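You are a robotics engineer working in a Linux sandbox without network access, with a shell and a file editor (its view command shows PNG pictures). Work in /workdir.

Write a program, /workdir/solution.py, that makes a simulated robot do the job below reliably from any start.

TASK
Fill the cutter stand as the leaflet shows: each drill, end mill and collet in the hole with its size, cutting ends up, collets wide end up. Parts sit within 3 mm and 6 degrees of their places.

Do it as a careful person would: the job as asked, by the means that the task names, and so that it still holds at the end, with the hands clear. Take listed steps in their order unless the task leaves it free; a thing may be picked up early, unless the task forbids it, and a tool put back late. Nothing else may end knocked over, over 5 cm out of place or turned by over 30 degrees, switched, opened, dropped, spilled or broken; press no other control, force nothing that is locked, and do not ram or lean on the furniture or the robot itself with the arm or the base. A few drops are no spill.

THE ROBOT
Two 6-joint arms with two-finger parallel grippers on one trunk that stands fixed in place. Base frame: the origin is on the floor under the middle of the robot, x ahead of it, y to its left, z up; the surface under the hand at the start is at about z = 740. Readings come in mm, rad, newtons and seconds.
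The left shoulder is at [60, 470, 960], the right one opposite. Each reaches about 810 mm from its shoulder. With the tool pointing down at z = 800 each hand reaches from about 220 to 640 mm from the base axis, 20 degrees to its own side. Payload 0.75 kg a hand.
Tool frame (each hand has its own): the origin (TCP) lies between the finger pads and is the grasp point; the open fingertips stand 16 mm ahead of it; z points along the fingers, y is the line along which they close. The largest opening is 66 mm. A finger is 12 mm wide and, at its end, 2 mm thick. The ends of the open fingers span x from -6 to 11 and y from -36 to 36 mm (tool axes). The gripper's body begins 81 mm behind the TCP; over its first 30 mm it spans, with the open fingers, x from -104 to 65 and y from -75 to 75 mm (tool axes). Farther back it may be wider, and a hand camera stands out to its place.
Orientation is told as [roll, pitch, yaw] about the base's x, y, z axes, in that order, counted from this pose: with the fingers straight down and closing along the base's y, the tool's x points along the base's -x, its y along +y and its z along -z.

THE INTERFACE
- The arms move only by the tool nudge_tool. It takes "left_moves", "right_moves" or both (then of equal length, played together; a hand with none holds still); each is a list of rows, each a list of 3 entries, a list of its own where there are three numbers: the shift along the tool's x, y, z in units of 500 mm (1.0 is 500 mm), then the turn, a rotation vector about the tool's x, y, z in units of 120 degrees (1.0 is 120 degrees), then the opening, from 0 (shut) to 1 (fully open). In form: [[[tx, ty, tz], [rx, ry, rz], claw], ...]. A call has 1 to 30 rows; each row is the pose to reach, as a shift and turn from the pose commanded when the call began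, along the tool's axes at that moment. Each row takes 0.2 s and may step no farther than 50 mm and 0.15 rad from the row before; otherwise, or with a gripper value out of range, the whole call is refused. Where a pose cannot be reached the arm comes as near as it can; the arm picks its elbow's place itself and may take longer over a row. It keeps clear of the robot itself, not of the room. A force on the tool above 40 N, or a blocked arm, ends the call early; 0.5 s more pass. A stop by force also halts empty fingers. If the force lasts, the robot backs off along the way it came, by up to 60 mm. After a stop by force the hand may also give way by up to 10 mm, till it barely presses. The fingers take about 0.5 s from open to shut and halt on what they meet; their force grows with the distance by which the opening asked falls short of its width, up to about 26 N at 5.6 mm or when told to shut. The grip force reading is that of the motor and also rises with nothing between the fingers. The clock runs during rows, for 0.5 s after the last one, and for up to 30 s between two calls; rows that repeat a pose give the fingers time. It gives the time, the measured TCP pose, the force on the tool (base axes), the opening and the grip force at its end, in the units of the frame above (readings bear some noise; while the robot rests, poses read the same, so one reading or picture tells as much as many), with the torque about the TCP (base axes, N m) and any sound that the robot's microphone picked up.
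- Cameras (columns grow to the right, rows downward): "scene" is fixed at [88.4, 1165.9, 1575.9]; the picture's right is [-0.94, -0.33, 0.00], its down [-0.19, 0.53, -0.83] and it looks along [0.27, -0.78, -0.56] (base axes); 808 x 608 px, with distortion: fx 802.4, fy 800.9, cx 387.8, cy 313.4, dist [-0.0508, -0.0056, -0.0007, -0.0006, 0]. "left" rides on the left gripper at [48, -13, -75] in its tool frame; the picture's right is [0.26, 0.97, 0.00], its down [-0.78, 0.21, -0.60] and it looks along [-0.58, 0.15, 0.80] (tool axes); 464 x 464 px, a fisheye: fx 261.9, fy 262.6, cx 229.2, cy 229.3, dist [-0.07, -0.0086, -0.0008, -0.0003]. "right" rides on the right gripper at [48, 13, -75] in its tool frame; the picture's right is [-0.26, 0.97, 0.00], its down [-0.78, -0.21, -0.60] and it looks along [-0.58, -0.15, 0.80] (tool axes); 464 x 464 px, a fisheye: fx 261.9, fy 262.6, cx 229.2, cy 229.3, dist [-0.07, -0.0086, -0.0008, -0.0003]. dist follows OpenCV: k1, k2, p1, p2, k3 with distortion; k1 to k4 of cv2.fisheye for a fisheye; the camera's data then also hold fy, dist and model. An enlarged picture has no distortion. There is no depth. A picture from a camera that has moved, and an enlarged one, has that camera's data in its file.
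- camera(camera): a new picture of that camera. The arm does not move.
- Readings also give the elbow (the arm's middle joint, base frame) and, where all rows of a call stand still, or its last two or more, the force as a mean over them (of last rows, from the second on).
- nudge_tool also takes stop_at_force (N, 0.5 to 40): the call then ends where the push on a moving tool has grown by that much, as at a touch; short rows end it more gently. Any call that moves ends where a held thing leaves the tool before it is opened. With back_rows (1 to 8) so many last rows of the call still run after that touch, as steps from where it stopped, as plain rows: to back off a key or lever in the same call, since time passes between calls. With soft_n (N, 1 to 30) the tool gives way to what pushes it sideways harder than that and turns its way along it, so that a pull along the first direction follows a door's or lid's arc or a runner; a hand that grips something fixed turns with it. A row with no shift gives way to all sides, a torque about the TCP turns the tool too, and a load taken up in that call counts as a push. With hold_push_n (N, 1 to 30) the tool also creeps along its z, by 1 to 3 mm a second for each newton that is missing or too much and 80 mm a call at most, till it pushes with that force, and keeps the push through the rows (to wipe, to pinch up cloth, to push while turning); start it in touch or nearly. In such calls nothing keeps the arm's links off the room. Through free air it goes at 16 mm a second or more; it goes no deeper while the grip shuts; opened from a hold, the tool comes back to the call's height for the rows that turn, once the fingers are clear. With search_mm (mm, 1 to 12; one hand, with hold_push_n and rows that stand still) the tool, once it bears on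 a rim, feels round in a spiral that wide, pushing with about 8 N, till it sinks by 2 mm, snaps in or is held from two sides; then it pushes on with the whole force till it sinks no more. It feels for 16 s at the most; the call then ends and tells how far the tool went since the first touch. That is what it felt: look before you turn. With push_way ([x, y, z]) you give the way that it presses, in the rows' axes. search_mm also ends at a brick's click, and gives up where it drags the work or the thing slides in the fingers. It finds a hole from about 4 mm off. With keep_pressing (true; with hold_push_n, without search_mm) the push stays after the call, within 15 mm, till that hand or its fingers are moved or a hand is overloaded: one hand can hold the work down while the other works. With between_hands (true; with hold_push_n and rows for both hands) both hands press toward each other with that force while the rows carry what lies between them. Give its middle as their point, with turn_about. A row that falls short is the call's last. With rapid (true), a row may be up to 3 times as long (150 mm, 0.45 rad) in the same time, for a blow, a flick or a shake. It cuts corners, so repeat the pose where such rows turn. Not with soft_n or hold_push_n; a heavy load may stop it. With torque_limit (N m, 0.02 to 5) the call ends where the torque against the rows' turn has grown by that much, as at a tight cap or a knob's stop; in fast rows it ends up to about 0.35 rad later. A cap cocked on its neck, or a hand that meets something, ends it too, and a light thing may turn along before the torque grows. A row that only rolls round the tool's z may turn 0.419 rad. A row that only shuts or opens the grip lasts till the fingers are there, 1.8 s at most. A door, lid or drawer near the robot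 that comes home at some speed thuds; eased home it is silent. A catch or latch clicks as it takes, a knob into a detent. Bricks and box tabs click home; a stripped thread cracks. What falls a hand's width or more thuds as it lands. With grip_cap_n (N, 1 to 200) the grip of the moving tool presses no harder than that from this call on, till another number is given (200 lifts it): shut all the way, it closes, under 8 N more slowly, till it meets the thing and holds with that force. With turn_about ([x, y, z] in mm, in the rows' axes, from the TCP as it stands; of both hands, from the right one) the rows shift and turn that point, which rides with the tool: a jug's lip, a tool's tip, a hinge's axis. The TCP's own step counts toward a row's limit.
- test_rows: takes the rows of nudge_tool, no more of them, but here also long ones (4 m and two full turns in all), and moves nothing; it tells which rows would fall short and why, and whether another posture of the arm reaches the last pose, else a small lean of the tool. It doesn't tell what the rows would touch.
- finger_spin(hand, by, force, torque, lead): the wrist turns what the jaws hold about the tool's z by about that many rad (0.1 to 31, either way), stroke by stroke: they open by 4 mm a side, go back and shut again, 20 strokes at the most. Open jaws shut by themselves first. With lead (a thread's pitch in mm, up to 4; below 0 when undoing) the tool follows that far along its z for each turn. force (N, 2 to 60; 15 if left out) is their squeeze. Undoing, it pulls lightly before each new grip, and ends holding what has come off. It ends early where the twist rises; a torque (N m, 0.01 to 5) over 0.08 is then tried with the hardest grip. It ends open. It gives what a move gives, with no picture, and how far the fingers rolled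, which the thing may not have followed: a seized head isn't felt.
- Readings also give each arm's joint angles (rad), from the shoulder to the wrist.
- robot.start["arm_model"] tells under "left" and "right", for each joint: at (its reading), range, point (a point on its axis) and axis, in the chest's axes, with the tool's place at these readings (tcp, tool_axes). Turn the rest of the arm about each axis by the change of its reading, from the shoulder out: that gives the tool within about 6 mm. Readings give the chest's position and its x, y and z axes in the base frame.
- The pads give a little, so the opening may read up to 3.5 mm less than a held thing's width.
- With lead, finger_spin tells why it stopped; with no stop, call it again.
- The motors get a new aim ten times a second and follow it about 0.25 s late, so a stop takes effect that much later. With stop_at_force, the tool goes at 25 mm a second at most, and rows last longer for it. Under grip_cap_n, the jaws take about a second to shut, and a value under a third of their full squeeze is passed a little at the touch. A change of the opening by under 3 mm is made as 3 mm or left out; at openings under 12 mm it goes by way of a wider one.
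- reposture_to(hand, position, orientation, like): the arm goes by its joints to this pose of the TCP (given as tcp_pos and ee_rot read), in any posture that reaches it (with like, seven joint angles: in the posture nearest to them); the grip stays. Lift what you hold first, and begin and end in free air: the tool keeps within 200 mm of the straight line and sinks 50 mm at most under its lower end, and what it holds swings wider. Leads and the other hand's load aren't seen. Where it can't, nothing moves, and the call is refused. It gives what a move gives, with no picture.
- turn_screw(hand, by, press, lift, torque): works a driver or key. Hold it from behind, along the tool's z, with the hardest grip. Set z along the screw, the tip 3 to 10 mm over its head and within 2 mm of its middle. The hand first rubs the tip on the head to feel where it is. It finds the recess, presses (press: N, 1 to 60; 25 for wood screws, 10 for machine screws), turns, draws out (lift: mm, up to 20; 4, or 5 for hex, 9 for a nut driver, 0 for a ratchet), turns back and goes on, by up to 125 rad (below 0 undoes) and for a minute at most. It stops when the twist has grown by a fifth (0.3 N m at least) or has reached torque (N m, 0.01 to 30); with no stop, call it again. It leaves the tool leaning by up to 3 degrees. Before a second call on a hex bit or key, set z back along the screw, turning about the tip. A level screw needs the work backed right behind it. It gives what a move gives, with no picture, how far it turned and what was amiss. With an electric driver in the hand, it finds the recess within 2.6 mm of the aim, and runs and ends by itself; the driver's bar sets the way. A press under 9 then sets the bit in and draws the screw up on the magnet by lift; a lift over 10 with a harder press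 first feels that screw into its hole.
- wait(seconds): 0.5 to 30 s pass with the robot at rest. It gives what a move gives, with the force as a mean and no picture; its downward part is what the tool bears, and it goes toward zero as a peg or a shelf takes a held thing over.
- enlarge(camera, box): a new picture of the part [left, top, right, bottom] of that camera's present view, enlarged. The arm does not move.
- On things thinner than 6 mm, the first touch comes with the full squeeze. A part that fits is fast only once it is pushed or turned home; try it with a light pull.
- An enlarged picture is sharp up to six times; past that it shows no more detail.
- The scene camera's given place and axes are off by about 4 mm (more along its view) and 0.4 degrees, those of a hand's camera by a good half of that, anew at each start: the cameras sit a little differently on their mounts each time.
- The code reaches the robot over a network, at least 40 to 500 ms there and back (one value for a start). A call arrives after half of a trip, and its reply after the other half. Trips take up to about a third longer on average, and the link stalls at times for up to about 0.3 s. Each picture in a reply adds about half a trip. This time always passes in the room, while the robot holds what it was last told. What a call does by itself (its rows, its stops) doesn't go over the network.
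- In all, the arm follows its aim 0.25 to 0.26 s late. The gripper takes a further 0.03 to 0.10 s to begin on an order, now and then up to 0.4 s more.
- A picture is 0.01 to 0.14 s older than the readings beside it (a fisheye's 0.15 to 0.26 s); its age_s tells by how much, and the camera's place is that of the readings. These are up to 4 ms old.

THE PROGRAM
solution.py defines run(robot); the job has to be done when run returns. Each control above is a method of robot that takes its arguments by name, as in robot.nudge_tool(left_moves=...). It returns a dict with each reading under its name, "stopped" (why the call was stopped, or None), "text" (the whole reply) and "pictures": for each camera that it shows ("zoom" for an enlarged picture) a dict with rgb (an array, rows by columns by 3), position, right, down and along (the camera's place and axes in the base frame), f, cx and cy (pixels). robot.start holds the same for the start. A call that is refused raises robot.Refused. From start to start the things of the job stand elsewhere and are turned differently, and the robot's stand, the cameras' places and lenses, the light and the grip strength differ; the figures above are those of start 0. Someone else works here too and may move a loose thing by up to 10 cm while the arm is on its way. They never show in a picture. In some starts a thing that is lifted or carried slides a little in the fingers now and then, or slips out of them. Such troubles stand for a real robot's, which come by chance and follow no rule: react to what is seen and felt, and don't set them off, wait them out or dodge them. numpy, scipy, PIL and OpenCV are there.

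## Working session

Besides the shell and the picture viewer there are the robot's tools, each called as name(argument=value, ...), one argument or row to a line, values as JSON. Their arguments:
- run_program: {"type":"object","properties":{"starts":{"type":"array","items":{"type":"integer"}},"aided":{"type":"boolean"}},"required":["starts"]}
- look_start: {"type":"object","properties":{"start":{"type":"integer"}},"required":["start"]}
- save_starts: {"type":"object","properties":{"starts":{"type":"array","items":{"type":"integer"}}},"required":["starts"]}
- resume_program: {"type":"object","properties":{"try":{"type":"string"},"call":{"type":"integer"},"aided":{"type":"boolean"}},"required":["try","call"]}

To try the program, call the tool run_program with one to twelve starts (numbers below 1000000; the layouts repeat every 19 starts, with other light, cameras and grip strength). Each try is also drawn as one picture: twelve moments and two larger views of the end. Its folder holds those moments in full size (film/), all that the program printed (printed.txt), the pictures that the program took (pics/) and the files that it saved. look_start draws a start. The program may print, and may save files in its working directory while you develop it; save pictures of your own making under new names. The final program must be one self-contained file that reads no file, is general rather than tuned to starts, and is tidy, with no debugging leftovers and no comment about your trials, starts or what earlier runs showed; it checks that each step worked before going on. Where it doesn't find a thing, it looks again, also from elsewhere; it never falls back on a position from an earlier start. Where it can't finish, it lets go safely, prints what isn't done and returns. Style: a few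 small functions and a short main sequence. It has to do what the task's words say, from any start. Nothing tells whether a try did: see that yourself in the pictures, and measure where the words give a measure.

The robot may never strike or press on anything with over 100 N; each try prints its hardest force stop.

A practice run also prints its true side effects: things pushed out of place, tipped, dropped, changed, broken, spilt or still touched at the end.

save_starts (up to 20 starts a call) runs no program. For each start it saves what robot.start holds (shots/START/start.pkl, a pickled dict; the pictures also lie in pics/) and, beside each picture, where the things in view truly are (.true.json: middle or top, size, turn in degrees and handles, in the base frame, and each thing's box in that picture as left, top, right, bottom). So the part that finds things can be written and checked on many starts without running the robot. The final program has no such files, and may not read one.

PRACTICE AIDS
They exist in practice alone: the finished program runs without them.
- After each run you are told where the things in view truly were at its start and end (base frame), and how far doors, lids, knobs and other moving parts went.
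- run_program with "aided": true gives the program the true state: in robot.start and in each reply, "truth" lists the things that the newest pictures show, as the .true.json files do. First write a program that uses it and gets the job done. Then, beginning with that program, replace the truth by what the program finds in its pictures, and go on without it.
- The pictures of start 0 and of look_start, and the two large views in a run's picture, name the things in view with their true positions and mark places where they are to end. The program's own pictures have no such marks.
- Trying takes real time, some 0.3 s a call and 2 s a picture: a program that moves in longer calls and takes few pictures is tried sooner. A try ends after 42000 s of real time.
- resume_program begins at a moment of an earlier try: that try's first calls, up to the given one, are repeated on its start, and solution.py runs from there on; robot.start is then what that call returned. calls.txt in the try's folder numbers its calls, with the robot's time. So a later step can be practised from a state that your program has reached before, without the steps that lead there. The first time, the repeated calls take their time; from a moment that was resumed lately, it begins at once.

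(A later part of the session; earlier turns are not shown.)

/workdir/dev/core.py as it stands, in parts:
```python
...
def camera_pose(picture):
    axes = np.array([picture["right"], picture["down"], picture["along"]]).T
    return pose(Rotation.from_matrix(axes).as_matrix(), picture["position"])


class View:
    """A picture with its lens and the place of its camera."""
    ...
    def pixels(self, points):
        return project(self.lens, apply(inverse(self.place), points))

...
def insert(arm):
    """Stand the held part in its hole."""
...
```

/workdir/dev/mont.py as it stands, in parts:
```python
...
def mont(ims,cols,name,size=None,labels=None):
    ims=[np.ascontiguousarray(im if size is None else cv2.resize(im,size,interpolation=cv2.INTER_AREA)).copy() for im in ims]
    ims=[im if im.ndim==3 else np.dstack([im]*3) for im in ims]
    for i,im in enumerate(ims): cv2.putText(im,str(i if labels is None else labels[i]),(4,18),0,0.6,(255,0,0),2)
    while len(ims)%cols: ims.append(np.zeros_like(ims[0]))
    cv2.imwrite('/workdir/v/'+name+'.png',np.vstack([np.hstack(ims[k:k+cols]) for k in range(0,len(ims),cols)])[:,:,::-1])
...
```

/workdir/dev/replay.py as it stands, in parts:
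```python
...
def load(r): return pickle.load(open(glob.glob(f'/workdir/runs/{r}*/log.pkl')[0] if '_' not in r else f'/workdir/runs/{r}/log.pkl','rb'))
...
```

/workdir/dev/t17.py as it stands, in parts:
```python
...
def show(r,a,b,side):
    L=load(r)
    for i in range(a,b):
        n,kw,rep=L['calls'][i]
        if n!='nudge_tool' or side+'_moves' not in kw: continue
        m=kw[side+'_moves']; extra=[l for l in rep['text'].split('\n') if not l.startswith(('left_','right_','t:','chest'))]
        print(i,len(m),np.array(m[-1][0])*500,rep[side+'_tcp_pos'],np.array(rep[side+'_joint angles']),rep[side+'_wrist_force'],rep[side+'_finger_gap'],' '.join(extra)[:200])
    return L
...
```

run_program(
  starts=[20,21,24,25,27,28,50,23],
  aided=true,
)

```text
start 20: the program ran to its end; ended at 1575 s after 677 calls; force stops 0; side effects: none; picture: runs/023_start20/film.png
truly, at the start (base frame, mm): six millimetre collet middle [301.0, -327.0, 771.0], turned 175.0 degrees; eight millimetre collet middle [395.0, -245.0, 771.0], turned -90.0 degrees; ten millimetre collet middle [577.0, -218.0, 771.0], turned -22.0 degrees; twelve millimetre collet middle [576.0, -279.0, 771.0], turned -174.0 degrees; fourteen millimetre collet middle [349.0, -23.0, 771.0], turned 0.0 degrees; sixteen millimetre collet middle [330.0, -245.0, 771.0], turned -90.0 degrees; six millimetre end mill middle [498.0, -193.0, 770.0], turned -90.0 degrees; eight millimetre end mill middle [498.0, -353.0, 772.0], turned -90.0 degrees; ten millimetre end mill middle [498.0, -273.0, 773.0], turned -90.0 degrees; twelve millimetre end mill middle [498.0, -153.0, 774.0], turned -90.0 degrees; fourteen millimetre end mill middle [498.0, -313.0, 776.0], turned -90.0 degrees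; sixteen millimetre end mill middle [498.0, -233.0, 777.0], turned -90.0 degrees; six millimetre jobber drill middle [414.0, 383.0, 770.0], turned -90.0 degrees; seven millimetre jobber drill middle [419.0, 243.0, 771.0], turned -90.0 degrees; eight millimetre jobber drill middle [422.0, 313.0, 772.0], turned -90.0 degrees; nine millimetre jobber drill middle [424.0, 418.0, 772.0], turned -90.0 degrees
truly, at the end (base frame, mm): six millimetre collet middle [417.0, 135.0, 779.0], turned -96.0 degrees; eight millimetre collet middle [417.0, 93.0, 779.0], turned -65.0 degrees; ten millimetre collet middle [417.0, 51.0, 779.0], turned 7.0 degrees; twelve millimetre collet middle [417.0, 9.0, 779.0], turned -149.0 degrees; fourteen millimetre collet middle [417.0, -33.0, 779.0], turned -1.0 degrees; sixteen millimetre collet middle [417.0, -75.0, 779.0], turned -70.0 degrees; six millimetre end mill middle [467.0, 135.0, 798.0], turned 175.0 degrees; eight millimetre end mill middle [467.0, 93.0, 801.0], turned 165.0 degrees; ten millimetre end mill middle [467.0, 51.0, 806.0], turned 161.0 degrees; twelve millimetre end mill middle [467.0, 9.0, 811.0], turned -18.0 degrees; fourteen millimetre end mill middle [467.0, -33.0, 813.0], turned -109.0 degrees; sixteen millimetre end mill middle [467.0, -75.0, 816.0], turned 125.0 degrees; six millimetre jobber drill middle [517.0, 141.0, 820.0], turned -108.0 degrees; seven millimetre jobber drill middle [517.0, 104.0, 828.0], turned -98.0 degrees; eight millimetre jobber drill middle [517.0, 67.0, 832.0], turned -103.0 degrees; nine millimetre jobber drill middle [517.0, 30.0, 836.0], turned -95.0 degrees
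All parts stand in their holes.

start 21: the program ran to its end; ended at 1696 s after 680 calls; force stops 0; side effects: none; picture: runs/023_start21/film.png
truly, at the start (base frame, mm): six millimetre collet middle [313.0, -195.0, 771.0], turned 144.0 degrees; eight millimetre collet middle [345.0, -95.0, 771.0], turned -90.0 degrees; ten millimetre collet middle [287.0, 138.0, 771.0], turned -128.0 degrees; twelve millimetre collet middle [542.0, -202.0, 771.0], turned 84.0 degrees; fourteen millimetre collet middle [345.0, -30.0, 771.0], turned -90.0 degrees; sixteen millimetre collet middle [280.0, -95.0, 771.0], turned -90.0 degrees; six millimetre end mill middle [448.0, -43.0, 770.0], turned -90.0 degrees; eight millimetre end mill middle [448.0, -203.0, 772.0], turned -90.0 degrees; ten millimetre end mill middle [448.0, -123.0, 773.0], turned -90.0 degrees; twelve millimetre end mill middle [448.0, -3.0, 774.0], turned -90.0 degrees; fourteen millimetre end mill middle [448.0, -163.0, 776.0], turned -90.0 degrees; sixteen millimetre end mill middle [448.0, -83.0, 777.0], turned -90.0 degrees; six millimetre jobber drill middle [364.0, 533.0, 770.0], turned -90.0 degrees; seven millimetre jobber drill middle [369.0, 393.0, 771.0], turned -90.0 degrees; eight millimetre jobber drill middle [372.0, 463.0, 772.0], turned -90.0 degrees; nine millimetre jobber drill middle [374.0, 568.0, 772.0], turned -90.0 degrees
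truly, at the end (base frame, mm): six millimetre collet middle [367.0, 285.0, 779.0], turned -161.0 degrees; eight millimetre collet middle [367.0, 243.0, 779.0], turned -50.0 degrees; ten millimetre collet middle [367.0, 201.0, 779.0], turned 172.0 degrees; twelve millimetre collet middle [367.0, 159.0, 779.0], turned -156.0 degrees; fourteen millimetre collet middle [367.0, 117.0, 779.0], turned -65.0 degrees; sixteen millimetre collet middle [367.0, 75.0, 779.0], turned 25.0 degrees; six millimetre end mill middle [417.0, 285.0, 798.0], turned -8.0 degrees; eight millimetre end mill middle [417.0, 243.0, 801.0], turned 0.0 degrees; ten millimetre end mill middle [417.0, 201.0, 806.0], turned 160.0 degrees; twelve millimetre end mill middle [417.0, 159.0, 811.0], turned 160.0 degrees; fourteen millimetre end mill middle [417.0, 117.0, 813.0], turned -90.0 degrees; sixteen millimetre end mill middle [417.0, 75.0, 816.0], turned -164.0 degrees; six millimetre jobber drill middle [467.0, 291.0, 820.0], turned -91.0 degrees; seven millimetre jobber drill middle [467.0, 254.0, 828.0], turned -90.0 degrees; eight millimetre jobber drill middle [467.0, 217.0, 832.0], turned -91.0 degrees; nine millimetre jobber drill middle [467.0, 180.0, 836.0], turned -87.0 degrees
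All parts stand in their holes.

start 24: the program ran to its end; ended at 1715 s after 688 calls; force stops 0; side effects: none; picture: runs/023_start24/film.png
truly, at the start (base frame, mm): six millimetre collet middle [380.0, -260.0, 771.0], turned -90.0 degrees; eight millimetre collet middle [445.0, -195.0, 771.0], turned -90.0 degrees; ten millimetre collet middle [380.0, -130.0, 771.0], turned -90.0 degrees; twelve millimetre collet middle [467.0, -310.0, 771.0], turned 6.0 degrees; fourteen millimetre collet middle [415.0, -84.0, 771.0], turned 167.0 degrees; sixteen millimetre collet middle [380.0, -195.0, 771.0], turned -90.0 degrees; six millimetre end mill middle [548.0, -143.0, 770.0], turned -90.0 degrees; eight millimetre end mill middle [548.0, -303.0, 772.0], turned -90.0 degrees; ten millimetre end mill middle [548.0, -223.0, 773.0], turned -90.0 degrees; twelve millimetre end mill middle [548.0, -103.0, 774.0], turned -90.0 degrees; fourteen millimetre end mill middle [548.0, -263.0, 776.0], turned -90.0 degrees; sixteen millimetre end mill middle [548.0, -183.0, 777.0], turned -90.0 degrees; six millimetre jobber drill middle [464.0, 433.0, 770.0], turned -90.0 degrees; seven millimetre jobber drill middle [469.0, 293.0, 771.0], turned -90.0 degrees; eight millimetre jobber drill middle [472.0, 363.0, 772.0], turned -90.0 degrees; nine millimetre jobber drill middle [474.0, 468.0, 772.0], turned -90.0 degrees
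truly, at the end (base frame, mm): six millimetre collet middle [467.0, 185.0, 779.0], turned -60.0 degrees; eight millimetre collet middle [467.0, 143.0, 779.0], turned -70.0 degrees; ten millimetre collet middle [467.0, 101.0, 779.0], turned -30.0 degrees; twelve millimetre collet middle [467.0, 59.0, 779.0], turned 36.0 degrees; fourteen millimetre collet middle [467.0, 17.0, 779.0], turned -153.0 degrees; sixteen millimetre collet middle [467.0, -25.0, 779.0], turned -70.0 degrees; eight millimetre end mill middle [517.0, 143.0, 801.0], turned -2.0 degrees; ten millimetre end mill middle [517.0, 101.0, 806.0], turned 145.0 degrees; twelve millimetre end mill middle [517.0, 59.0, 811.0], turned 109.0 degrees; fourteen millimetre end mill middle [517.0, 17.0, 813.0], turned 76.0 degrees; sixteen millimetre end mill middle [517.0, -25.0, 816.0], turned 45.0 degrees; six millimetre jobber drill middle [567.0, 191.0, 820.0], turned -87.0 degrees; eight millimetre jobber drill middle [567.0, 117.0, 832.0], turned -95.0 degrees; nine millimetre jobber drill middle [567.0, 80.0, 836.0], turned -95.0 degrees; ten millimetre jobber drill middle [567.0, 43.0, 840.0], turned -90.0 degrees; eleven millimetre jobber drill middle [567.0, 6.0, 845.0], turned -108.0 degrees
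All parts stand in their holes.

start 25: the program ran to its end; ended at 1642 s after 658 calls; force stops 0; side effects: none; picture: runs/023_start25/film.png
truly, at the start (base frame, mm): six millimetre collet middle [280.0, -210.0, 771.0], turned -90.0 degrees; eight millimetre collet middle [369.0, -257.0, 771.0], turned -70.0 degrees; ten millimetre collet middle [290.0, 34.0, 771.0], turned -158.0 degrees; twelve millimetre collet middle [267.0, -15.0, 771.0], turned -88.0 degrees; fourteen millimetre collet middle [293.0, 89.0, 771.0], turned 134.0 degrees; sixteen millimetre collet middle [316.0, -260.0, 771.0], turned 59.0 degrees; six millimetre end mill middle [448.0, -93.0, 770.0], turned -90.0 degrees; eight millimetre end mill middle [448.0, -253.0, 772.0], turned -90.0 degrees; ten millimetre end mill middle [448.0, -173.0, 773.0], turned -90.0 degrees; twelve millimetre end mill middle [448.0, -53.0, 774.0], turned -90.0 degrees; fourteen millimetre end mill middle [448.0, -213.0, 776.0], turned -90.0 degrees; sixteen millimetre end mill middle [448.0, -133.0, 777.0], turned -90.0 degrees; six millimetre jobber drill middle [364.0, 483.0, 770.0], turned -90.0 degrees; seven millimetre jobber drill middle [369.0, 343.0, 771.0], turned -90.0 degrees; eight millimetre jobber drill middle [372.0, 413.0, 772.0], turned -90.0 degrees; nine millimetre jobber drill middle [374.0, 518.0, 772.0], turned -90.0 degrees
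truly, at the end (base frame, mm): six millimetre collet middle [367.0, 235.0, 779.0], turned 0.0 degrees; eight millimetre collet middle [367.0, 193.0, 779.0], turned -69.0 degrees; ten millimetre collet middle [367.0, 151.0, 779.0], turned -38.0 degrees; twelve millimetre collet middle [367.0, 109.0, 779.0], turned 42.0 degrees; fourteen millimetre collet middle [367.0, 67.0, 779.0], turned 134.0 degrees; sixteen millimetre collet middle [367.0, 25.0, 779.0], turned 79.0 degrees; six millimetre end mill middle [417.0, 235.0, 798.0], turned -22.0 degrees; eight millimetre end mill middle [417.0, 193.0, 801.0], turned -9.0 degrees; ten millimetre end mill middle [417.0, 151.0, 806.0], turned 136.0 degrees; twelve millimetre end mill middle [417.0, 109.0, 811.0], turned 160.0 degrees; fourteen millimetre end mill middle [417.0, 67.0, 813.0], turned -99.0 degrees; sixteen millimetre end mill middle [417.0, 25.0, 816.0], turned -86.0 degrees; six millimetre jobber drill middle [467.0, 241.0, 820.0], turned -92.0 degrees; seven millimetre jobber drill middle [467.0, 204.0, 828.0], turned -96.0 degrees; eight millimetre jobber drill middle [467.0, 167.0, 832.0], turned -101.0 degrees; nine millimetre jobber drill middle [467.0, 130.0, 836.0], turned -90.0 degrees
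All parts stand in their holes.

start 27: the program ran to its end; ended at 1582 s after 764 calls; force stops 0; side effects: none; picture: runs/023_start27/film.png
truly, at the start (base frame, mm): six millimetre collet middle [567.0, -324.0, 771.0], turned -64.0 degrees; eight millimetre collet middle [358.0, -334.0, 771.0], turned 31.0 degrees; ten millimetre collet middle [332.0, -180.0, 771.0], turned -173.0 degrees; twelve millimetre collet middle [572.0, -398.0, 771.0], turned -39.0 degrees; fourteen millimetre collet middle [570.0, -137.0, 771.0], turned -168.0 degrees; sixteen millimetre collet middle [302.0, -297.0, 771.0], turned -78.0 degrees; six millimetre end mill middle [498.0, -243.0, 770.0], turned -90.0 degrees; eight millimetre end mill middle [498.0, -403.0, 772.0], turned -90.0 degrees; ten millimetre end mill middle [498.0, -323.0, 773.0], turned -90.0 degrees; twelve millimetre end mill middle [498.0, -203.0, 774.0], turned -90.0 degrees; fourteen millimetre end mill middle [498.0, -363.0, 776.0], turned -90.0 degrees; sixteen millimetre end mill middle [498.0, -283.0, 777.0], turned -90.0 degrees; six millimetre jobber drill middle [414.0, 333.0, 770.0], turned -90.0 degrees; seven millimetre jobber drill middle [419.0, 193.0, 771.0], turned -90.0 degrees; eight millimetre jobber drill middle [422.0, 263.0, 772.0], turned -90.0 degrees; nine millimetre jobber drill middle [424.0, 368.0, 772.0], turned -90.0 degrees
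truly, at the end (base frame, mm): six millimetre collet middle [417.0, 85.0, 779.0], turned -34.0 degrees; eight millimetre collet middle [417.0, 42.0, 779.0], turned 81.0 degrees; ten millimetre collet middle [417.0, 1.0, 779.0], turned -163.0 degrees; twelve millimetre collet middle [417.0, -42.0, 779.0], turned 11.0 degrees; fourteen millimetre collet middle [417.0, -83.0, 779.0], turned -168.0 degrees; sixteen millimetre collet middle [417.0, -125.0, 779.0], turned -39.0 degrees; six millimetre end mill middle [467.0, 85.0, 798.0], turned 4.0 degrees; eight millimetre end mill middle [467.0, 43.0, 801.0], turned -5.0 degrees; ten millimetre end mill middle [467.0, 1.0, 806.0], turned 89.0 degrees; twelve millimetre end mill middle [467.0, -41.0, 811.0], turned 97.0 degrees; fourteen millimetre end mill middle [467.0, -83.0, 813.0], turned -103.0 degrees; sixteen millimetre end mill middle [467.0, -125.0, 816.0], turned 71.0 degrees; six millimetre jobber drill middle [517.0, 91.0, 820.0], turned -91.0 degrees; seven millimetre jobber drill middle [518.0, 54.0, 828.0], turned -104.0 degrees; eight millimetre jobber drill middle [517.0, 17.0, 832.0], turned -104.0 degrees; nine millimetre jobber drill middle [517.0, -20.0, 836.0], turned -105.0 degrees
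Trouble: the left arm stopped: stopped in row 12 (right hand): the held thing left the tool; the commanded pose is now the measured one
Trouble: no hand can take the 12 mm drill
Trouble: no hand can take the 12 mm drill
Trouble: no hand can take the 12 mm drill
Trouble: no hand can take the 12 mm drill
Trouble: no hand can take the 12 mm drill
Trouble: the 12 mm end mill is not where it was
Trouble: the 12 mm end mill is not where it was
Trouble: the 12 mm end mill is not where it was
Not in the stand: 12 mm drill, 14 mm end mill

start 28: the program ran to its end; ended at 1578 s after 661 calls; force stops 0; side effects: none; picture: runs/023_start28/film.png
truly, at the start (base frame, mm): six millimetre collet middle [280.0, -310.0, 771.0], turned -90.0 degrees; eight millimetre collet middle [345.0, -245.0, 771.0], turned -90.0 degrees; ten millimetre collet middle [280.0, -180.0, 771.0], turned -90.0 degrees; twelve millimetre collet middle [539.0, -259.0, 771.0], turned -30.0 degrees; fourteen millimetre collet middle [325.0, -138.0, 771.0], turned -109.0 degrees; sixteen millimetre collet middle [267.0, -120.0, 771.0], turned 153.0 degrees; six millimetre end mill middle [448.0, -193.0, 770.0], turned -90.0 degrees; eight millimetre end mill middle [448.0, -353.0, 772.0], turned -90.0 degrees; ten millimetre end mill middle [448.0, -273.0, 773.0], turned -90.0 degrees; twelve millimetre end mill middle [448.0, -153.0, 774.0], turned -90.0 degrees; fourteen millimetre end mill middle [448.0, -313.0, 776.0], turned -90.0 degrees; sixteen millimetre end mill middle [448.0, -233.0, 777.0], turned -90.0 degrees; six millimetre jobber drill middle [364.0, 383.0, 770.0], turned -90.0 degrees; seven millimetre jobber drill middle [369.0, 243.0, 771.0], turned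 -90.0 degrees; eight millimetre jobber drill middle [372.0, 313.0, 772.0], turned -90.0 degrees; nine millimetre jobber drill middle [374.0, 418.0, 772.0], turned -90.0 degrees
truly, at the end (base frame, mm): six millimetre collet middle [367.0, 135.0, 779.0], turned -59.0 degrees; eight millimetre collet middle [367.0, 93.0, 779.0], turned -60.0 degrees; ten millimetre collet middle [367.0, 51.0, 779.0], turned -10.0 degrees; twelve millimetre collet middle [367.0, 9.0, 779.0], turned 3.0 degrees; fourteen millimetre collet middle [367.0, -33.0, 779.0], turned -64.0 degrees; sixteen millimetre collet middle [367.0, -75.0, 779.0], turned 52.0 degrees; six millimetre end mill middle [417.0, 135.0, 798.0], turned 2.0 degrees; eight millimetre end mill middle [417.0, 93.0, 801.0], turned -5.0 degrees; ten millimetre end mill middle [417.0, 51.0, 806.0], turned 147.0 degrees; twelve millimetre end mill middle [417.0, 9.0, 811.0], turned -14.0 degrees; fourteen millimetre end mill middle [417.0, -33.0, 813.0], turned -91.0 degrees; sixteen millimetre end mill middle [417.0, -75.0, 816.0], turned -95.0 degrees; six millimetre jobber drill middle [467.0, 141.0, 820.0], turned -90.0 degrees; seven millimetre jobber drill middle [467.0, 104.0, 828.0], turned -100.0 degrees; eight millimetre jobber drill middle [467.0, 67.0, 832.0], turned -100.0 degrees; nine millimetre jobber drill middle [467.0, 30.0, 836.0], turned -91.0 degrees
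Trouble: the 12 mm collet is not where it was
All parts stand in their holes.

start 50: the program ran to its end; ended at 1827 s after 702 calls; force stops 0; side effects: none; picture: runs/023_start50/film.png
truly, at the start (base frame, mm): six millimetre collet middle [303.0, -243.0, 771.0], turned -80.0 degrees; eight millimetre collet middle [395.0, -145.0, 771.0], turned -90.0 degrees; ten millimetre collet middle [575.0, -117.0, 771.0], turned -143.0 degrees; twelve millimetre collet middle [395.0, -210.0, 771.0], turned -90.0 degrees; fourteen millimetre collet middle [321.0, 96.0, 771.0], turned 148.0 degrees; sixteen millimetre collet middle [330.0, -145.0, 771.0], turned -90.0 degrees; six millimetre end mill middle [498.0, -93.0, 770.0], turned -90.0 degrees; eight millimetre end mill middle [498.0, -253.0, 772.0], turned -90.0 degrees; ten millimetre end mill middle [498.0, -173.0, 773.0], turned -90.0 degrees; twelve millimetre end mill middle [498.0, -53.0, 774.0], turned -90.0 degrees; fourteen millimetre end mill middle [498.0, -213.0, 776.0], turned -90.0 degrees; sixteen millimetre end mill middle [498.0, -133.0, 777.0], turned -90.0 degrees; six millimetre jobber drill middle [414.0, 483.0, 770.0], turned -90.0 degrees; seven millimetre jobber drill middle [419.0, 343.0, 771.0], turned -90.0 degrees; eight millimetre jobber drill middle [422.0, 413.0, 772.0], turned -90.0 degrees; nine millimetre jobber drill middle [424.0, 518.0, 772.0], turned -90.0 degrees
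truly, at the end (base frame, mm): six millimetre collet middle [418.0, 235.0, 779.0], turned -39.0 degrees; eight millimetre collet middle [418.0, 193.0, 779.0], turned -5.0 degrees; ten millimetre collet middle [418.0, 151.0, 779.0], turned -94.0 degrees; twelve millimetre collet middle [418.0, 109.0, 779.0], turned -60.0 degrees; fourteen millimetre collet middle [417.0, 67.0, 779.0], turned 168.0 degrees; sixteen millimetre collet middle [418.0, 25.0, 779.0], turned -26.0 degrees; six millimetre end mill middle [468.0, 235.0, 798.0], turned -7.0 degrees; eight millimetre end mill middle [468.0, 193.0, 801.0], turned -2.0 degrees; ten millimetre end mill middle [468.0, 151.0, 806.0], turned 125.0 degrees; twelve millimetre end mill middle [468.0, 109.0, 811.0], turned -37.0 degrees; fourteen millimetre end mill middle [468.0, 67.0, 813.0], turned -13.0 degrees; sixteen millimetre end mill middle [467.0, 25.0, 816.0], turned 1.0 degrees; six millimetre jobber drill middle [518.0, 241.0, 820.0], turned -89.0 degrees; seven millimetre jobber drill middle [518.0, 204.0, 828.0], turned -96.0 degrees; eight millimetre jobber drill middle [518.0, 167.0, 832.0], turned -100.0 degrees; nine millimetre jobber drill middle [517.0, 130.0, 836.0], turned -90.0 degrees
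All parts stand in their holes.

start 23: the program ran to its end; ended at 2641 s after 1297 calls; force stops 0; side effects: none; picture: runs/023_start23/film.png
truly, at the start (base frame, mm): six millimetre collet middle [316.0, -305.0, 771.0], turned 84.0 degrees; eight millimetre collet middle [269.0, -305.0, 771.0], turned -154.0 degrees; ten millimetre collet middle [516.0, 1.0, 771.0], turned -129.0 degrees; twelve millimetre collet middle [373.0, -290.0, 771.0], turned 144.0 degrees; fourteen millimetre collet middle [277.0, -56.0, 771.0], turned 151.0 degrees; sixteen millimetre collet middle [280.0, -195.0, 771.0], turned -90.0 degrees; six millimetre end mill middle [448.0, -143.0, 770.0], turned -90.0 degrees; eight millimetre end mill middle [448.0, -303.0, 772.0], turned -90.0 degrees; ten millimetre end mill middle [448.0, -223.0, 773.0], turned -90.0 degrees; twelve millimetre end mill middle [448.0, -103.0, 774.0], turned -90.0 degrees; fourteen millimetre end mill middle [448.0, -263.0, 776.0], turned -90.0 degrees; sixteen millimetre end mill middle [448.0, -183.0, 777.0], turned -90.0 degrees; six millimetre jobber drill middle [364.0, 433.0, 770.0], turned -90.0 degrees; seven millimetre jobber drill middle [369.0, 293.0, 771.0], turned -90.0 degrees; eight millimetre jobber drill middle [372.0, 363.0, 772.0], turned -90.0 degrees; nine millimetre jobber drill middle [374.0, 468.0, 772.0], turned -90.0 degrees
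truly, at the end (base frame, mm): six millimetre collet middle [285.0, 238.0, 766.0], turned 164.0 degrees; eight millimetre collet middle [367.0, 143.0, 779.0], turned -61.0 degrees; ten millimetre collet middle [367.0, 101.0, 779.0], turned -113.0 degrees; twelve millimetre collet middle [367.0, 59.0, 779.0], turned -179.0 degrees; fourteen millimetre collet middle [367.0, 17.0, 779.0], turned -90.0 degrees; sixteen millimetre collet middle [367.0, -25.0, 779.0], turned -20.0 degrees; six millimetre end mill middle [417.0, 185.0, 798.0], turned 2.0 degrees; eight millimetre end mill middle [417.0, 143.0, 801.0], turned -1.0 degrees; ten millimetre end mill middle [417.0, 101.0, 806.0], turned 139.0 degrees; twelve millimetre end mill middle [417.0, 59.0, 811.0], turned 95.0 degrees; fourteen millimetre end mill middle [417.0, 17.0, 813.0], turned -90.0 degrees; sixteen millimetre end mill middle [417.0, -25.0, 816.0], turned -89.0 degrees; six millimetre jobber drill middle [467.0, 191.0, 820.0], turned -91.0 degrees; seven millimetre jobber drill middle [467.0, 154.0, 828.0], turned -95.0 degrees; eight millimetre jobber drill middle [467.0, 117.0, 832.0], turned -102.0 degrees; nine millimetre jobber drill middle [467.0, 80.0, 836.0], turned -91.0 degrees
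Trouble: the 6 mm collet is not where it was
Trouble: the 6 mm collet is not to be found
Trouble: the 6 mm collet is not to be found
Trouble: the 6 mm collet is not to be found
Trouble: the 6 mm collet is not to be found
Trouble: the 6 mm collet is not to be found
Not in the stand: 6 mm collet
```

```bash
cd /workdir; grep -n "" runs/023_start27/out.txt | sed -n '28,140p' | cut -c1-190
```

```text
28:[110]   collet 14 mm collet [ 110.  -116.8] [(np.float64(14.1), 0.98)] err [-0.3 -0.2  0. ] dtilt 0
29:[110] look [-110. -200.]
30:[115]   collet 10 mm collet [-127.6 -160. ] [(np.float64(10.2), 0.97)] err [-0.7  0.   0. ] dtilt 0
31:[116]   collet None [  26.8 -286.4] []
32:[116] take r 14 mm collet [ 110.7 -116.8    0.   110.7 -116.8   34. ]
33:[121]   collet 14 mm collet [ 109.2 -116.3] [(np.float64(13.9), 0.98)] err [ 0.8 -0.7  0. ] dtilt 0
34:[121]   pre [] err [ 0.8 -0.7  0. ] dtilt 0
35:[124]   gap r 24.4
36:[125]   set down [-120.  -60.    0.]
37:[129] take l 9 mm drill [-98.2 388.9  18.2  26.8 389.4  18.2]
38:[134]   pre [0.86, 0.87] err [-0.3 -0.2 -0.1] dtilt 0
39:[137]   gap l 7.8
40:[144]   held l [0.91, 0.9, 0.9] foot moved [-0.5 -0.3  0.3] gap 7.8 err [ 0.7 -0.4  0.3] dtilt -0
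41:[146]   sink True  [ 0.7  0.8 -5.2]
42:[147]   sink True  [  0.1   0.9 -11.7]
43:[148]   swivelled False [0.91] [-0.1  0.1  0.1  0.3  0. ]
44:[149]   sink True  [  1.1   0.5 -27.4]
45:[153]   seated 9 mm drill True [0.91] err [0.4 0.  0. ] dtilt 0
46:[153] take l 8 mm drill [-96.8 283.6  17.5  20.2 284.   17.5]
47:[158]   pre [0.72, 0.77] err [0.1 0.6 0.6] dtilt -0
48:[161]   gap l 6.9
49:[167]   held l [0.73, 0.75, 0.75] foot moved [-0.9 -0.3  1.7] gap 6.9 err [ 0.5 -0.6  1.1] dtilt -2
50:[170]   sink True stirred [ 0.   0.5 -8.4]
51:[171]   sink True  [  0.2   0.6 -11. ]
52:[172]   swivelled False [0.77] [-0.   0.   0.   0.3  0. ]
53:[174]   sink True stirred [  1.5  -0.2 -27.5]
54:[178]   seated 8 mm drill True [0.77] err [0.4 0.  0. ] dtilt 0
55:[178] take l 7 mm drill [-94.9 213.3  16.7  14.1 213.6  16.7]
56:[183]   pre [0.82, 0.79] err [-0.6 -0.   0.3] dtilt 0
57:[186]   gap l 5.8
58:[192]   held l [0.88, 0.89, 0.89] foot moved [-0.8 -0.2  0.8] gap 5.8 err [ 0.4 -0.2  0.6] dtilt -0
59:[195]   sink True stirred [ 1.  -0.1 -7.5]
60:[196]   sink True  [ -0.2   0.9 -10.1]
61:[197]   swivelled False [0.88] [ 0.1  0.4 -0.6 -0.2 -0. ]
62:[198]   sink True  [  0.8   0.  -27.1]
63:[202]   seated 7 mm drill True [0.89] err [0.4 0.  0. ] dtilt 0
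64:[202] take l 6 mm drill [-91.7 354.2  16.    1.3 354.   16. ]
65:[207]   pre [0.69, 0.77] err [ 0.4 -0.6  0. ] dtilt 0
66:[210]   gap l 4.8
67:[216]   held l [0.88, 0.89, 0.89] foot moved [-0.8 -0.4 -0.1] gap 4.8 err [ 0.6 -0.5  0.4] dtilt -0
68:[218]   sink True  [ 0.1  0.6 -4.2]
69:[219]   sink True  [ 0.  -0.1 -9.6]
70:[220]   swivelled False [0.83] [-0.1 -0.2 -0.   0.5 -0. ]
71:[221]   sink True  [  1.1  -0.2 -25.4]
72:[225]   seated 6 mm drill True [0.77] err [0.4 0.  1. ] dtilt 0
73:[225] take l 12 mm drill [-104.1  319.    20.3   46.9  319.2   20.3]
74:[229]   pre [0.7, 0.83]
75:[232]   gap l 11.0
76:[233]   hand over
77:[238]   held l [0.79, 0.81, 0.81] foot moved [-0.6 -0.4  0.2] gap 11.0
78:[244]   gap r 11.3
79:[246]   !! stopped in row 12 (right hand): the held thing left the tool; the commanded pose is now the measured one
80:[246] PRINT Trouble: the left arm stopped: stopped in row 12 (right hand): the held thing left the tool; the commanded pose is now the measured one
81:[248] look [-112.2  -48.2]
82:[256]   collet 10 mm collet [-127.4 -160.2] [(np.float64(10.1), 0.98)] err [-0.6 -0.5  0. ] dtilt 0
83:[257]   collet 14 mm collet [-119.4  -59.4] [(np.float64(14.2), 0.96)] err [0.1 0.4 0. ] dtilt 1
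84:[258]   collet None [-47.4 -98.6] []
85:[259]   cutter None [-136.6  -13.3  -35.4 -134.7] True
86:[259] look [-110.  -70.]
87:[265]   collet None [  26.8 -166. ] []
88:[266]   collet None [-47.6 -98.8] []
89:[267]   cutter None [-136.8  -14.1  -34.8 -134.1] True
90:[268]   cutter 12 mm end mill [  -1.2 -184.8   80.7 -183.2] True dL -0.7 dw -0.2 err [-2.9 -0.2 -0.3] dtilt 0
91:[268] look [-85. -20.]
92:[273]   collet None [-47.4 -98.4] []
93:[274]   cutter None [-135.8  -12.4  -34.8 -135.9] True
94:[274] look [ -85. -150.]
95:[279]   collet 16 mm collet [-157.  -276.4] [(np.float64(16.0), 0.97)] err [-1.3 -0.6  0. ] dtilt 0
96:[280]   cutter 16 mm end mill [  -4.4 -266.8   88.  -263.7] True dL 1.3 dw -0.2 err [-2.9 -0.2 -0.1] dtilt 0
97:[281]   cutter None [-136.9  -20.3  -29.9 -128.3] False
98:[282]   cutter 6 mm end mill [   8.3 -223.    63.2 -222.7] True dL -0.1 dw -0.2 err [-1.6 -0.5 -0. ] dtilt 0
99:[282] look [-110.  100.]
100:[288]   cutter 10 mm drill [-98.8 178.6  33.2 178.5] True dL -1.4 dw -1.2
101:[289]   cutter None [-135.8   -8.1  -32.3 -144.2] True
102:[289] look [-110. -200.]
103:[295]   collet 8 mm collet [-101.2 -313.6] [(np.float64(8.0), 0.97)] err [-0.8 -1.1  0. ] dtilt 0
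104:[296]   collet None [  26.8 -245.6] []
105:[297]   collet None [ -45.2 -104.8] []
106:[298]   cutter 12 mm drill [ -29.9 -117.7 -123.5  -38.5] True dL -2.4 dw 2.7
107:[299]   cutter 10 mm end mill [   3.5 -303.9   74.5 -302. ] True dL -0.2 dw -0.3 err [-2.7 -0.6  0.1] dtilt 0
108:[299] take r 14 mm collet [-118.7  -59.4    0.  -118.7  -59.4   34. ]
109:[304]   collet 14 mm collet [-120.2  -59.4] [(np.float64(14.0), 0.91)] err [1.2 0.  0. ] dtilt 1
110:[304]   pre [] err [1.2 0.  0. ] dtilt 1
111:[307]   gap r 24.4
112:[308]   set down [-150.   75.    0.]
113:[312] PRINT Trouble: no hand can take the 12 mm drill
114:[314] PRINT Trouble: no hand can take the 12 mm drill
115:[316] PRINT Trouble: no hand can take the 12 mm drill
116:[318] PRINT Trouble: no hand can take the 12 mm drill
117:[320] PRINT Trouble: no hand can take the 12 mm drill
118:[322] take l 11 mm drill [-101.7  248.4   19.6   40.3  248.9   19.6]
119:[328]   pre [0.87, 0.88]
120:[331]   gap l 9.9
121:[338]   held l [0.89, 0.89, 0.89] foot moved [-0.9 -0.3  0.9] gap 9.9
122:[340]   sink True  [-1.4  1.9 -9.4]
123:[341]   sink True  [ -1.    1.3 -12.9]
124:[342]   swivelled False [0.85] [-0.2  0.  -0.5 -0.5 -0. ]
125:[343]   sink True  [ -0.7   0.8 -29.7]
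126:[347]   seated 11 mm drill True [0.9]
127:[347] take l 10 mm drill [-98.8 178.9  18.9  34.2 179.3  18.9]
128:[352]   pre [0.75, 0.82]
129:[355]   gap l 8.5
130:[361]   held l [0.79, 0.79, 0.79] foot moved [-0.8 -0.2  0.8] gap 8.7
131:[364]   sink True stirred [ 0.2  0.5 -6.6]
132:[365]   sink True  [-0.2  0.7 -9.8]
133:[366]   swivelled False [0.8] [-0.3 -0.5 -0.5 -0.   0. ]
134:[367]   sink True  [  0.1   0.3 -26.2]
135:[371]   seated 10 mm drill True [0.8]
136:[371] take r 16 mm end mill [  -4.7 -263.8   23.1   87.3 -261.7   23.1]
137:[377]   pre [0.68, 0.75] err [-0.8 -0.3  0.1] dtilt 0
138:[380]   gap r 15.2
139:[381]   hand over
140:[386]   held r [0.87, 0.88, 0.88] foot moved [-0.3 -0.   1. ] gap 15.2 err [ 0.9 -0.3 -0.2] dtilt 0
```

```bash
cd /workdir/dev; cat > show.py <<'EOF'
"""usage: show.py run first last [pics]"""
from replay import *
r,a,b=sys.argv[1],int(sys.argv[2]),int(sys.argv[3]); L=load(r); ims=[];lab=[]
np.set_printoptions(precision=1,suppress=True,linewidth=200)
for k in range(a,b+1):
    n,kw,x=L['calls'][k-1]
    for c,p in x.get('pictures',{}).items(): ims.append(p['rgb']); lab.append('%d %s'%(k,c))
    if len(sys.argv)>4: continue
    side=[s for s in('left','right') if s+'_moves' in kw]
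    print(k,n[:5],*[(s[0],len(kw[s+'_moves'])) for s in side],*[f"{s[0]} {x[s+'_tcp_pos']} F{x[s+'_wrist_force']} gap {x[s+'_finger_gap']} {x[s+'_grip_force']}N" for s in('left','right') if s+'_tcp_pos' in x],x.get('stopped') or '',[l[:90] for l in x['text'].split('\n') if 'heard' in l] or '')
if ims: mont(ims,min(len(ims),5),'a',(380,380),lab)
EOF
python3 show.py 023_start27 237 259; sed -n '140,260p' ../runs/023_start27/out.txt | grep -n -i "14 mm end\|12 mm end\|PRINT" | cut -c1-170
```

```text
237 camer  
238 enlar  
239 nudge ('r', 4) l [343.9, -59.2, 895.3] F[-0.6, -0.8, -2.7] gap 11.0 28.9N r [330.3, -469.7, 1050.6] F[2.6, 1.1, 1.3] gap 25.3 0.1N  
240 nudge ('r', 30) l [344.1, -59.0, 895.5] F[0.0, -1.4, -3.3] gap 11.0 29.3N r [378.8, -184.5, 929.8] F[-12.0, -3.0, 2.2] gap 25.3 0.1N  
241 nudge ('r', 13) l [344.1, -59.0, 895.6] F[0.8, -0.1, -3.5] gap 11.0 29.0N r [368.8, -100.3, 874.6] F[-0.1, -0.1, -2.3] gap 25.3 0.1N  
242 nudge ('r', 11) l [344.2, -58.9, 895.7] F[0.1, -1.7, -3.0] gap 11.0 28.3N r [349.8, -77.1, 870.7] F[-3.0, -1.6, -1.5] gap 25.3 0.1N  
243 nudge ('r', 9) l [344.3, -58.9, 895.8] F[0.5, -0.6, -2.7] gap 11.0 29.1N r [341.1, -65.6, 868.5] F[1.3, 1.3, -1.9] gap 25.3 0.1N  
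244 nudge ('r', 4) l [345.0, -58.4, 895.9] F[0.0, -0.2, -1.5] gap 11.0 29.4N r [340.8, -65.8, 868.7] F[-0.1, -0.6, 0.3] gap 11.3 28.9N  
245 nudge ('l', 4) l [345.2, -58.6, 897.2] F[-0.6, -0.4, -0.3] gap 12.2 0.2N r [341.0, -65.8, 869.9] F[1.2, 0.9, -1.4] gap 12.2 29.4N  
246 nudge ('l', 15) l [313.1, -22.6, 910.0] F[-0.7, 0.7, 2.3] gap 23.0 0.0N r [343.8, -66.1, 871.7] F[1.2, 0.6, -0.8] gap 0.0 21.0N stopped in row 12 (right hand): the held thing left the tool; the commanded pose is now the measured one 
247 wait l [313.1, -22.6, 910.0] F[-0.6, 0.2, 1.4] gap 23.0 0.1N r [343.8, -66.1, 871.7] F[1.9, 0.4, -1.0] gap 0.0 20.8N  
248 wait l [313.1, -22.6, 910.0] F[-0.3, 0.5, 2.0] gap 23.0 0.1N r [343.8, -66.1, 871.8] F[1.4, -0.2, -0.8] gap 0.0 21.2N  
249 nudge ('l', 30) l [419.6, 479.6, 1025.8] F[1.3, -0.7, -4.2] gap 23.0 0.0N r [343.7, -66.0, 871.8] F[1.1, 0.0, 0.4] gap 0.0 21.0N  
250 nudge ('l', 16) l [331.4, 470.1, 1050.4] F[5.6, -0.1, 1.6] gap 23.0 0.0N r [343.7, -66.0, 871.8] F[0.6, 0.6, -0.4] gap 0.0 21.8N  
251 nudge ('r', 4) l [330.6, 469.9, 1050.4] F[0.1, 0.3, -0.8] gap 23.0 0.0N r [343.7, -66.0, 871.8] F[-0.1, 0.6, -0.1] gap 65.5 0.1N  
252 nudge ('r', 30) l [330.6, 469.8, 1050.5] F[-0.4, 0.4, -0.4] gap 23.0 0.1N r [358.0, -80.2, 934.5] F[1.5, -1.4, -6.0] gap 65.5 0.1N  
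253 nudge ('r', 15) l [330.6, 469.8, 1050.5] F[-0.1, 0.3, -0.7] gap 23.0 0.2N r [385.5, -79.9, 986.6] F[2.6, 3.4, 1.0] gap 65.5 0.0N  
254 wait l [330.6, 469.8, 1050.6] F[0.0, 0.4, -0.3] gap 23.0 0.1N r [385.3, -79.9, 986.5] F[2.4, 3.2, 2.5] gap 65.5 0.0N  
255 camer  
256 enlar  
257 enlar  
258 enlar  
259 enlar  
9:[411] take r 14 mm end mill [  -5.1 -343.3   21.7   81.9 -342.6   21.7]
17:[436]   seated 14 mm end mill True [] err [0.4 0.  0. ] dtilt 0
18:[436] take r 12 mm end mill [  -0.2 -183.6   20.3   82.7 -182.1   20.3]
19:[441] PRINT Trouble: the 12 mm end mill is not where it was
24:[451]   cutter 12 mm end mill [  -4.3 -182.7   79.2 -183.6] True dL 0.8 dw -1.1 err [-0.3 -0.4 -0.3] dtilt 0
25:[451] take r 12 mm end mill [  -2.8 -182.4   20.3   80.2 -182.8   20.3]
26:[455] PRINT Trouble: the 12 mm end mill is not where it was
30:[464]   cutter 12 mm end mill [  -4.2 -182.7   78.8 -183.3] True dL 0.3 dw -1.2 err [-0.4 -0.5 -0.3] dtilt 0
33:[466] take r 12 mm end mill [  -2.7 -182.3   20.3   80.3 -182.7   20.3]
34:[470] PRINT Trouble: the 12 mm end mill is not where it was
39:[480]   cutter 12 mm end mill [  -4.2 -182.6   79.3 -183.9] True dL 0.3 dw -1.1 err [-0.4 -0.2 -0.3] dtilt 0
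41:[482]   cutter 14 mm end mill [  17.7 -132.    20.3  -52. ] True dL 0.3 dw -4.3 err [-11.2  22.7  52. ] dtilt -90
42:[482] take r 12 mm end mill [  -2.7 -182.6   20.3   80.3 -183.    20.3]
53:[520]   seated 12 mm end mill True [] err [0.4 0.  0. ] dtilt 0
```

View /workdir/v/a.png

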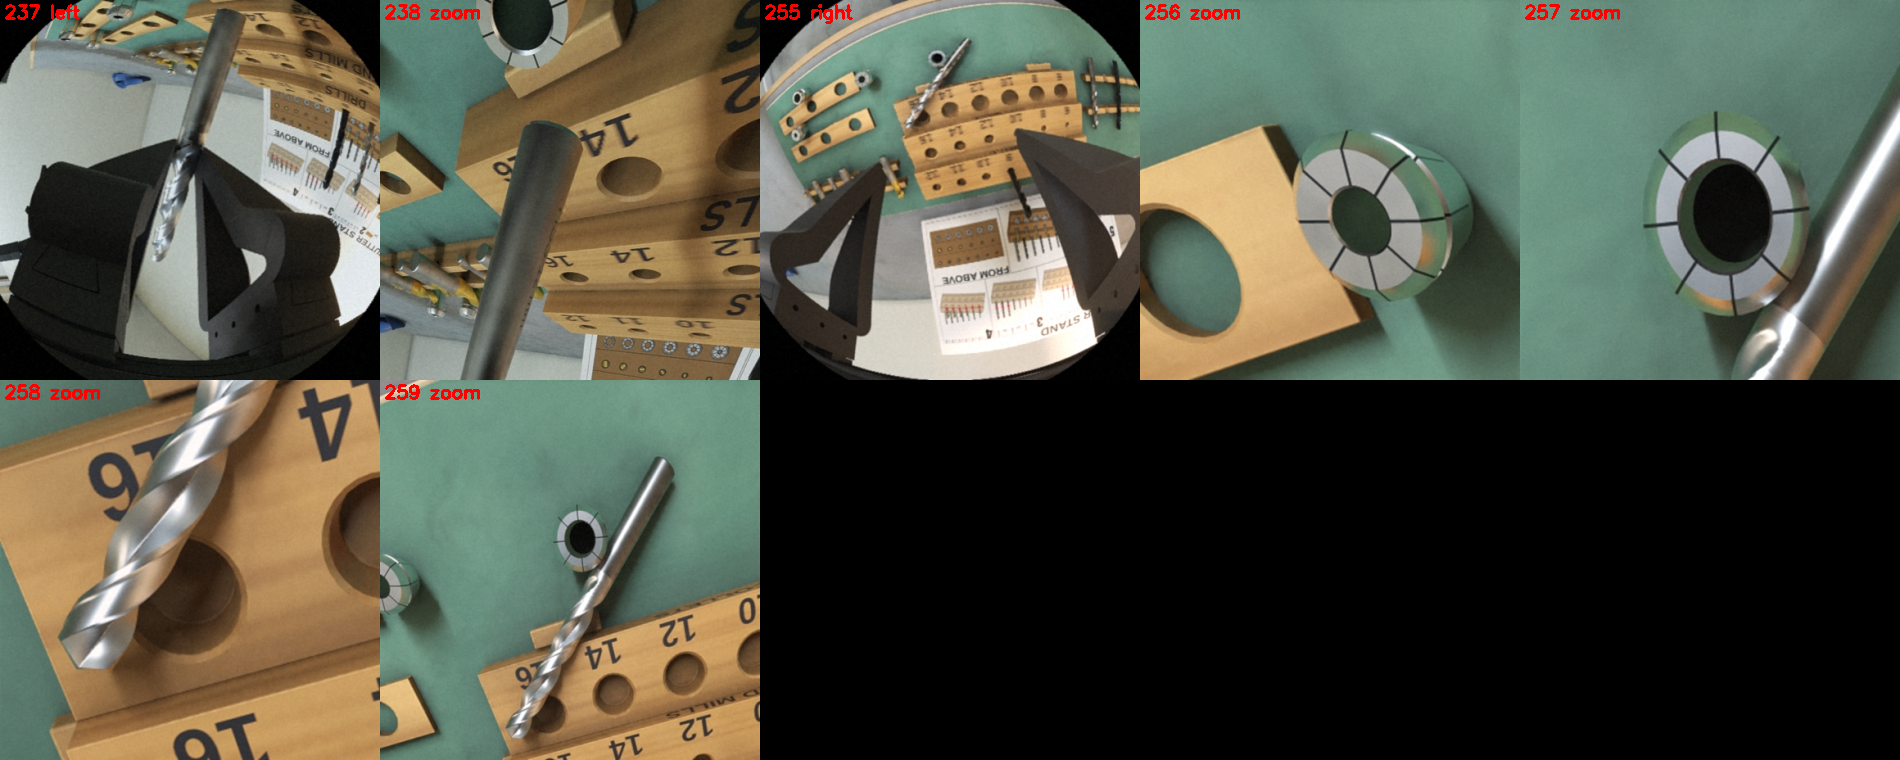

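```bash
cd /workdir/dev; cat > t46.py <<'EOF'
from replay import *
import re,os
L=load('023_start27')
for k in (244,245,246): n,kw,x=L['calls'][k-1]; print(k,x['t'],[r[2] for r in list(kw.values())[0]][:5]); print(x['text'][:300] if k>244 else '')
for r in sorted(glob.glob('/workdir/runs/023_*')):
    L=load(os.path.basename(r)); C=L['calls']; row=[]
    for k in range(1,len(C)-1):
        a,b,c=C[k-1][2],C[k][2],C[k+1][2]
        if all('left_grip_force' in x for x in (a,b)) and a['left_grip_force']>10 and a['right_grip_force']>10 and min(b['left_grip_force'],b['right_grip_force'])<10:
            g='left' if b['left_grip_force']<10 else 'right'; t='right' if g=='left' else 'left'
            row.append('%s %.1f>%.1f | %.1f>%.1f>%.1f'%(g[0],a[g+'_finger_gap'],b[g+'_finger_gap'],a[t+'_finger_gap'],b[t+'_finger_gap'],c[t+'_finger_gap']))
    print(r[-7:],' ; '.join(row))
EOF
python3 t46.py; cd ..; grep -h "held . .*foot moved" runs/023_*/out.txt | awk -F'moved' '{print $2}' | tr -d '[]' | awk '{d=sqrt($1^2+$2^2+$3^2); if(d>3) print}' | head; grep -c "sink False" runs/023_*/out.txt; grep -h "swivelled True\|norim\|seated.*False" runs/023_*/out.txt | cut -c1-200
```

```text
244 516.3 [0.0, 0.0, 0.0, 0.0]

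245 522.5 [0.3484848484848485, 0.3484848484848485, 0.3484848484848485, 0.3484848484848485]
t: 522.5
left_tcp_pos: [345.2, -58.6, 897.2]
left_ee_rot: [-0.018, -1.318, -0.846]
left_wrist_force: [-0.6, -0.4, -0.3]
left_mean force: [0.21, -1.53, -0.44]
left_wrist_torque: [0.21, 0.11, -0.02]
left_finger_gap: 12.2
left_grip_force: 0.2
left_joint angles: [1.175, 0.597, 0.0, 1.834, -2.637, 0.658,
246 525.8 [0.3484848484848485, 0.3484848484848485, 0.3484848484848485, 0.3484848484848485, 0.3484848484848485]
t: 525.8
left_tcp_pos: [313.1, -22.6, 910.0]
left_ee_rot: [-0.049, -1.325, -0.815]
left_wrist_force: [-0.7, 0.7, 2.3]
left_wrist_torque: [0.08, 0.06, 0.0]
left_finger_gap: 23.0
left_grip_force: 0.0
left_joint angles: [1.216, 0.473, 0.0, 2.033, -2.623, 0.742, 2.845]
left_elbow: [126.0, 292.0, 1200.0]
start20 r 15.1>27.1 | 15.1>15.1>15.1 ; r 10.9>22.9 | 11.1>10.9>10.9 ; r 8.8>20.8 | 9.0>8.8>8.8 ; r 6.8>18.8 | 6.5>6.5>6.5 ; r 4.8>16.8 | 4.5>4.8>4.8
start21 r 14.9>27.1 | 15.2>15.2>15.2 ; r 10.9>23.1 | 10.9>10.9>10.9 ; r 8.6>20.5 | 8.9>8.9>8.9 ; r 6.3>19.5 | 6.9>6.9>6.9 ; r 5.0>16.8 | 5.0>5.0>4.3
start23 r 11.1>23.0 | 11.1>11.1>11.1 ; r 8.5>20.4 | 8.8>8.8>8.8 ; r 6.4>18.5 | 6.9>6.9>6.9 ; r 4.8>16.8 | 4.8>4.8>4.8
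start24 r 15.2>27.4 | 15.2>15.2>15.2 ; r 12.9>25.2 | 12.9>12.9>12.9 ; r 11.1>22.9 | 10.7>10.7>10.7 ; r 8.9>20.7 | 8.9>8.9>8.9 ; r 6.7>18.9 | 6.7>6.7>6.7 ; r 4.8>16.6 | 4.8>4.8>4.8
start25 r 11.0>23.2 | 11.0>11.0>11.0 ; r 9.0>20.9 | 9.0>9.0>9.0 ; r 6.7>18.6 | 7.0>7.0>7.0 ; r 4.9>16.8 | 4.9>4.9>4.9
start27 l 11.0>12.2 | 11.3>12.2>0.0 ; r 15.2>27.1 | 15.4>15.4>15.4 ; r 11.0>23.0 | 11.0>11.0>11.0 ; r 8.7>20.7 | 8.7>8.7>8.7 ; r 6.7>18.6 | 6.9>6.9>6.9 ; r 4.8>16.8 | 4.8>4.8>4.8
start28 r 10.8>22.8 | 11.0>11.0>11.0 ; r 8.8>20.8 | 8.5>8.5>8.5 ; r 6.6>18.6 | 7.0>6.9>6.9 ; r 4.8>16.8 | 5.0>4.8>4.8
start50 r 15.1>27.2 | 15.3>15.3>15.3 ; r 13.1>25.2 | 13.1>13.1>13.1 ; r 11.1>23.0 | 11.1>11.1>11.1 ; r 8.5>20.6 | 8.8>8.8>8.8 ; r 6.8>18.9 | 6.8>6.8>6.8 ; r 4.8>16.8 | 4.8>4.8>4.8
  1.   0.5 -3.1 gap 13.2 err  0.4 -0.2 -0.4 dtilt -1
 -0.6  0.1  3.2 gap 7.9 err  0.9 -0.9  0.7 dtilt -2
 0.2 0.2 3.5 gap 11.2
  1.8  0.  -4.9 gap 10.9 err  0.5 -0.4  0.1 dtilt 3
  1.6  0.4 -3.1 gap 5.0 err -1.9 -0.8  1.6 dtilt -1
  2.  -0.2 -5.4 gap 15.3 err  0.2 -0.   0.1 dtilt 2
 -3.6  1.1  7.6 gap 13.1 err  1.1 -0.6 -0.5 dtilt 1
runs/023_start20/out.txt:3
runs/023_start21/out.txt:2
runs/023_start23/out.txt:5
runs/023_start24/out.txt:0
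runs/023_start25/out.txt:1
runs/023_start27/out.txt:0
runs/023_start28/out.txt:1
runs/023_start50/out.txt:0
```

```bash
cd /workdir; sed -n '243,247p' runs/023_start27/calls.txt | cut -c1-160; cat > solution.py <<'EOF'
import sys; sys.path.insert(0,'/workdir/dev')
from core import *
from mont import mont
def run(robot):
    ims=[]
    def pics():
        for c in ('left','right'): ims.append(robot.camera(camera=c)['pictures'][c]['rgb'])
        p=robot.camera(camera='scene')['pictures']['scene']; u=View(p,camera_pose(p)).pixels(np.array([343,-62,882.]))
        ims.append(robot.enlarge(camera='scene',box=[int(u[0]-55),int(u[1]-55),int(u[0]+55),int(u[1]+55)])['pictures']['zoom']['rgb'])
    def say(r): print(r['t'],r['left_finger_gap'],r['left_grip_force'],r['right_finger_gap'],r['right_grip_force'],r['stopped'],[t for t in r.get('truth',[]) if 'twelve millimetre jobber' in t['name']])
    say(robot.wait(seconds=.5)); pics()
    say(robot.nudge_tool(left_moves=[[[0,0,0],[0,0,0],0.348]]*4)); pics()
    say(robot.wait(seconds=3))
    mont(ims,3,'a',(464,464))
EOF
```

```text
243 514.7 s nudge_tool
244 516.3 s nudge_tool
245 522.5 s nudge_tool
246 525.8 s nudge_tool
247 526.8 s wait
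```

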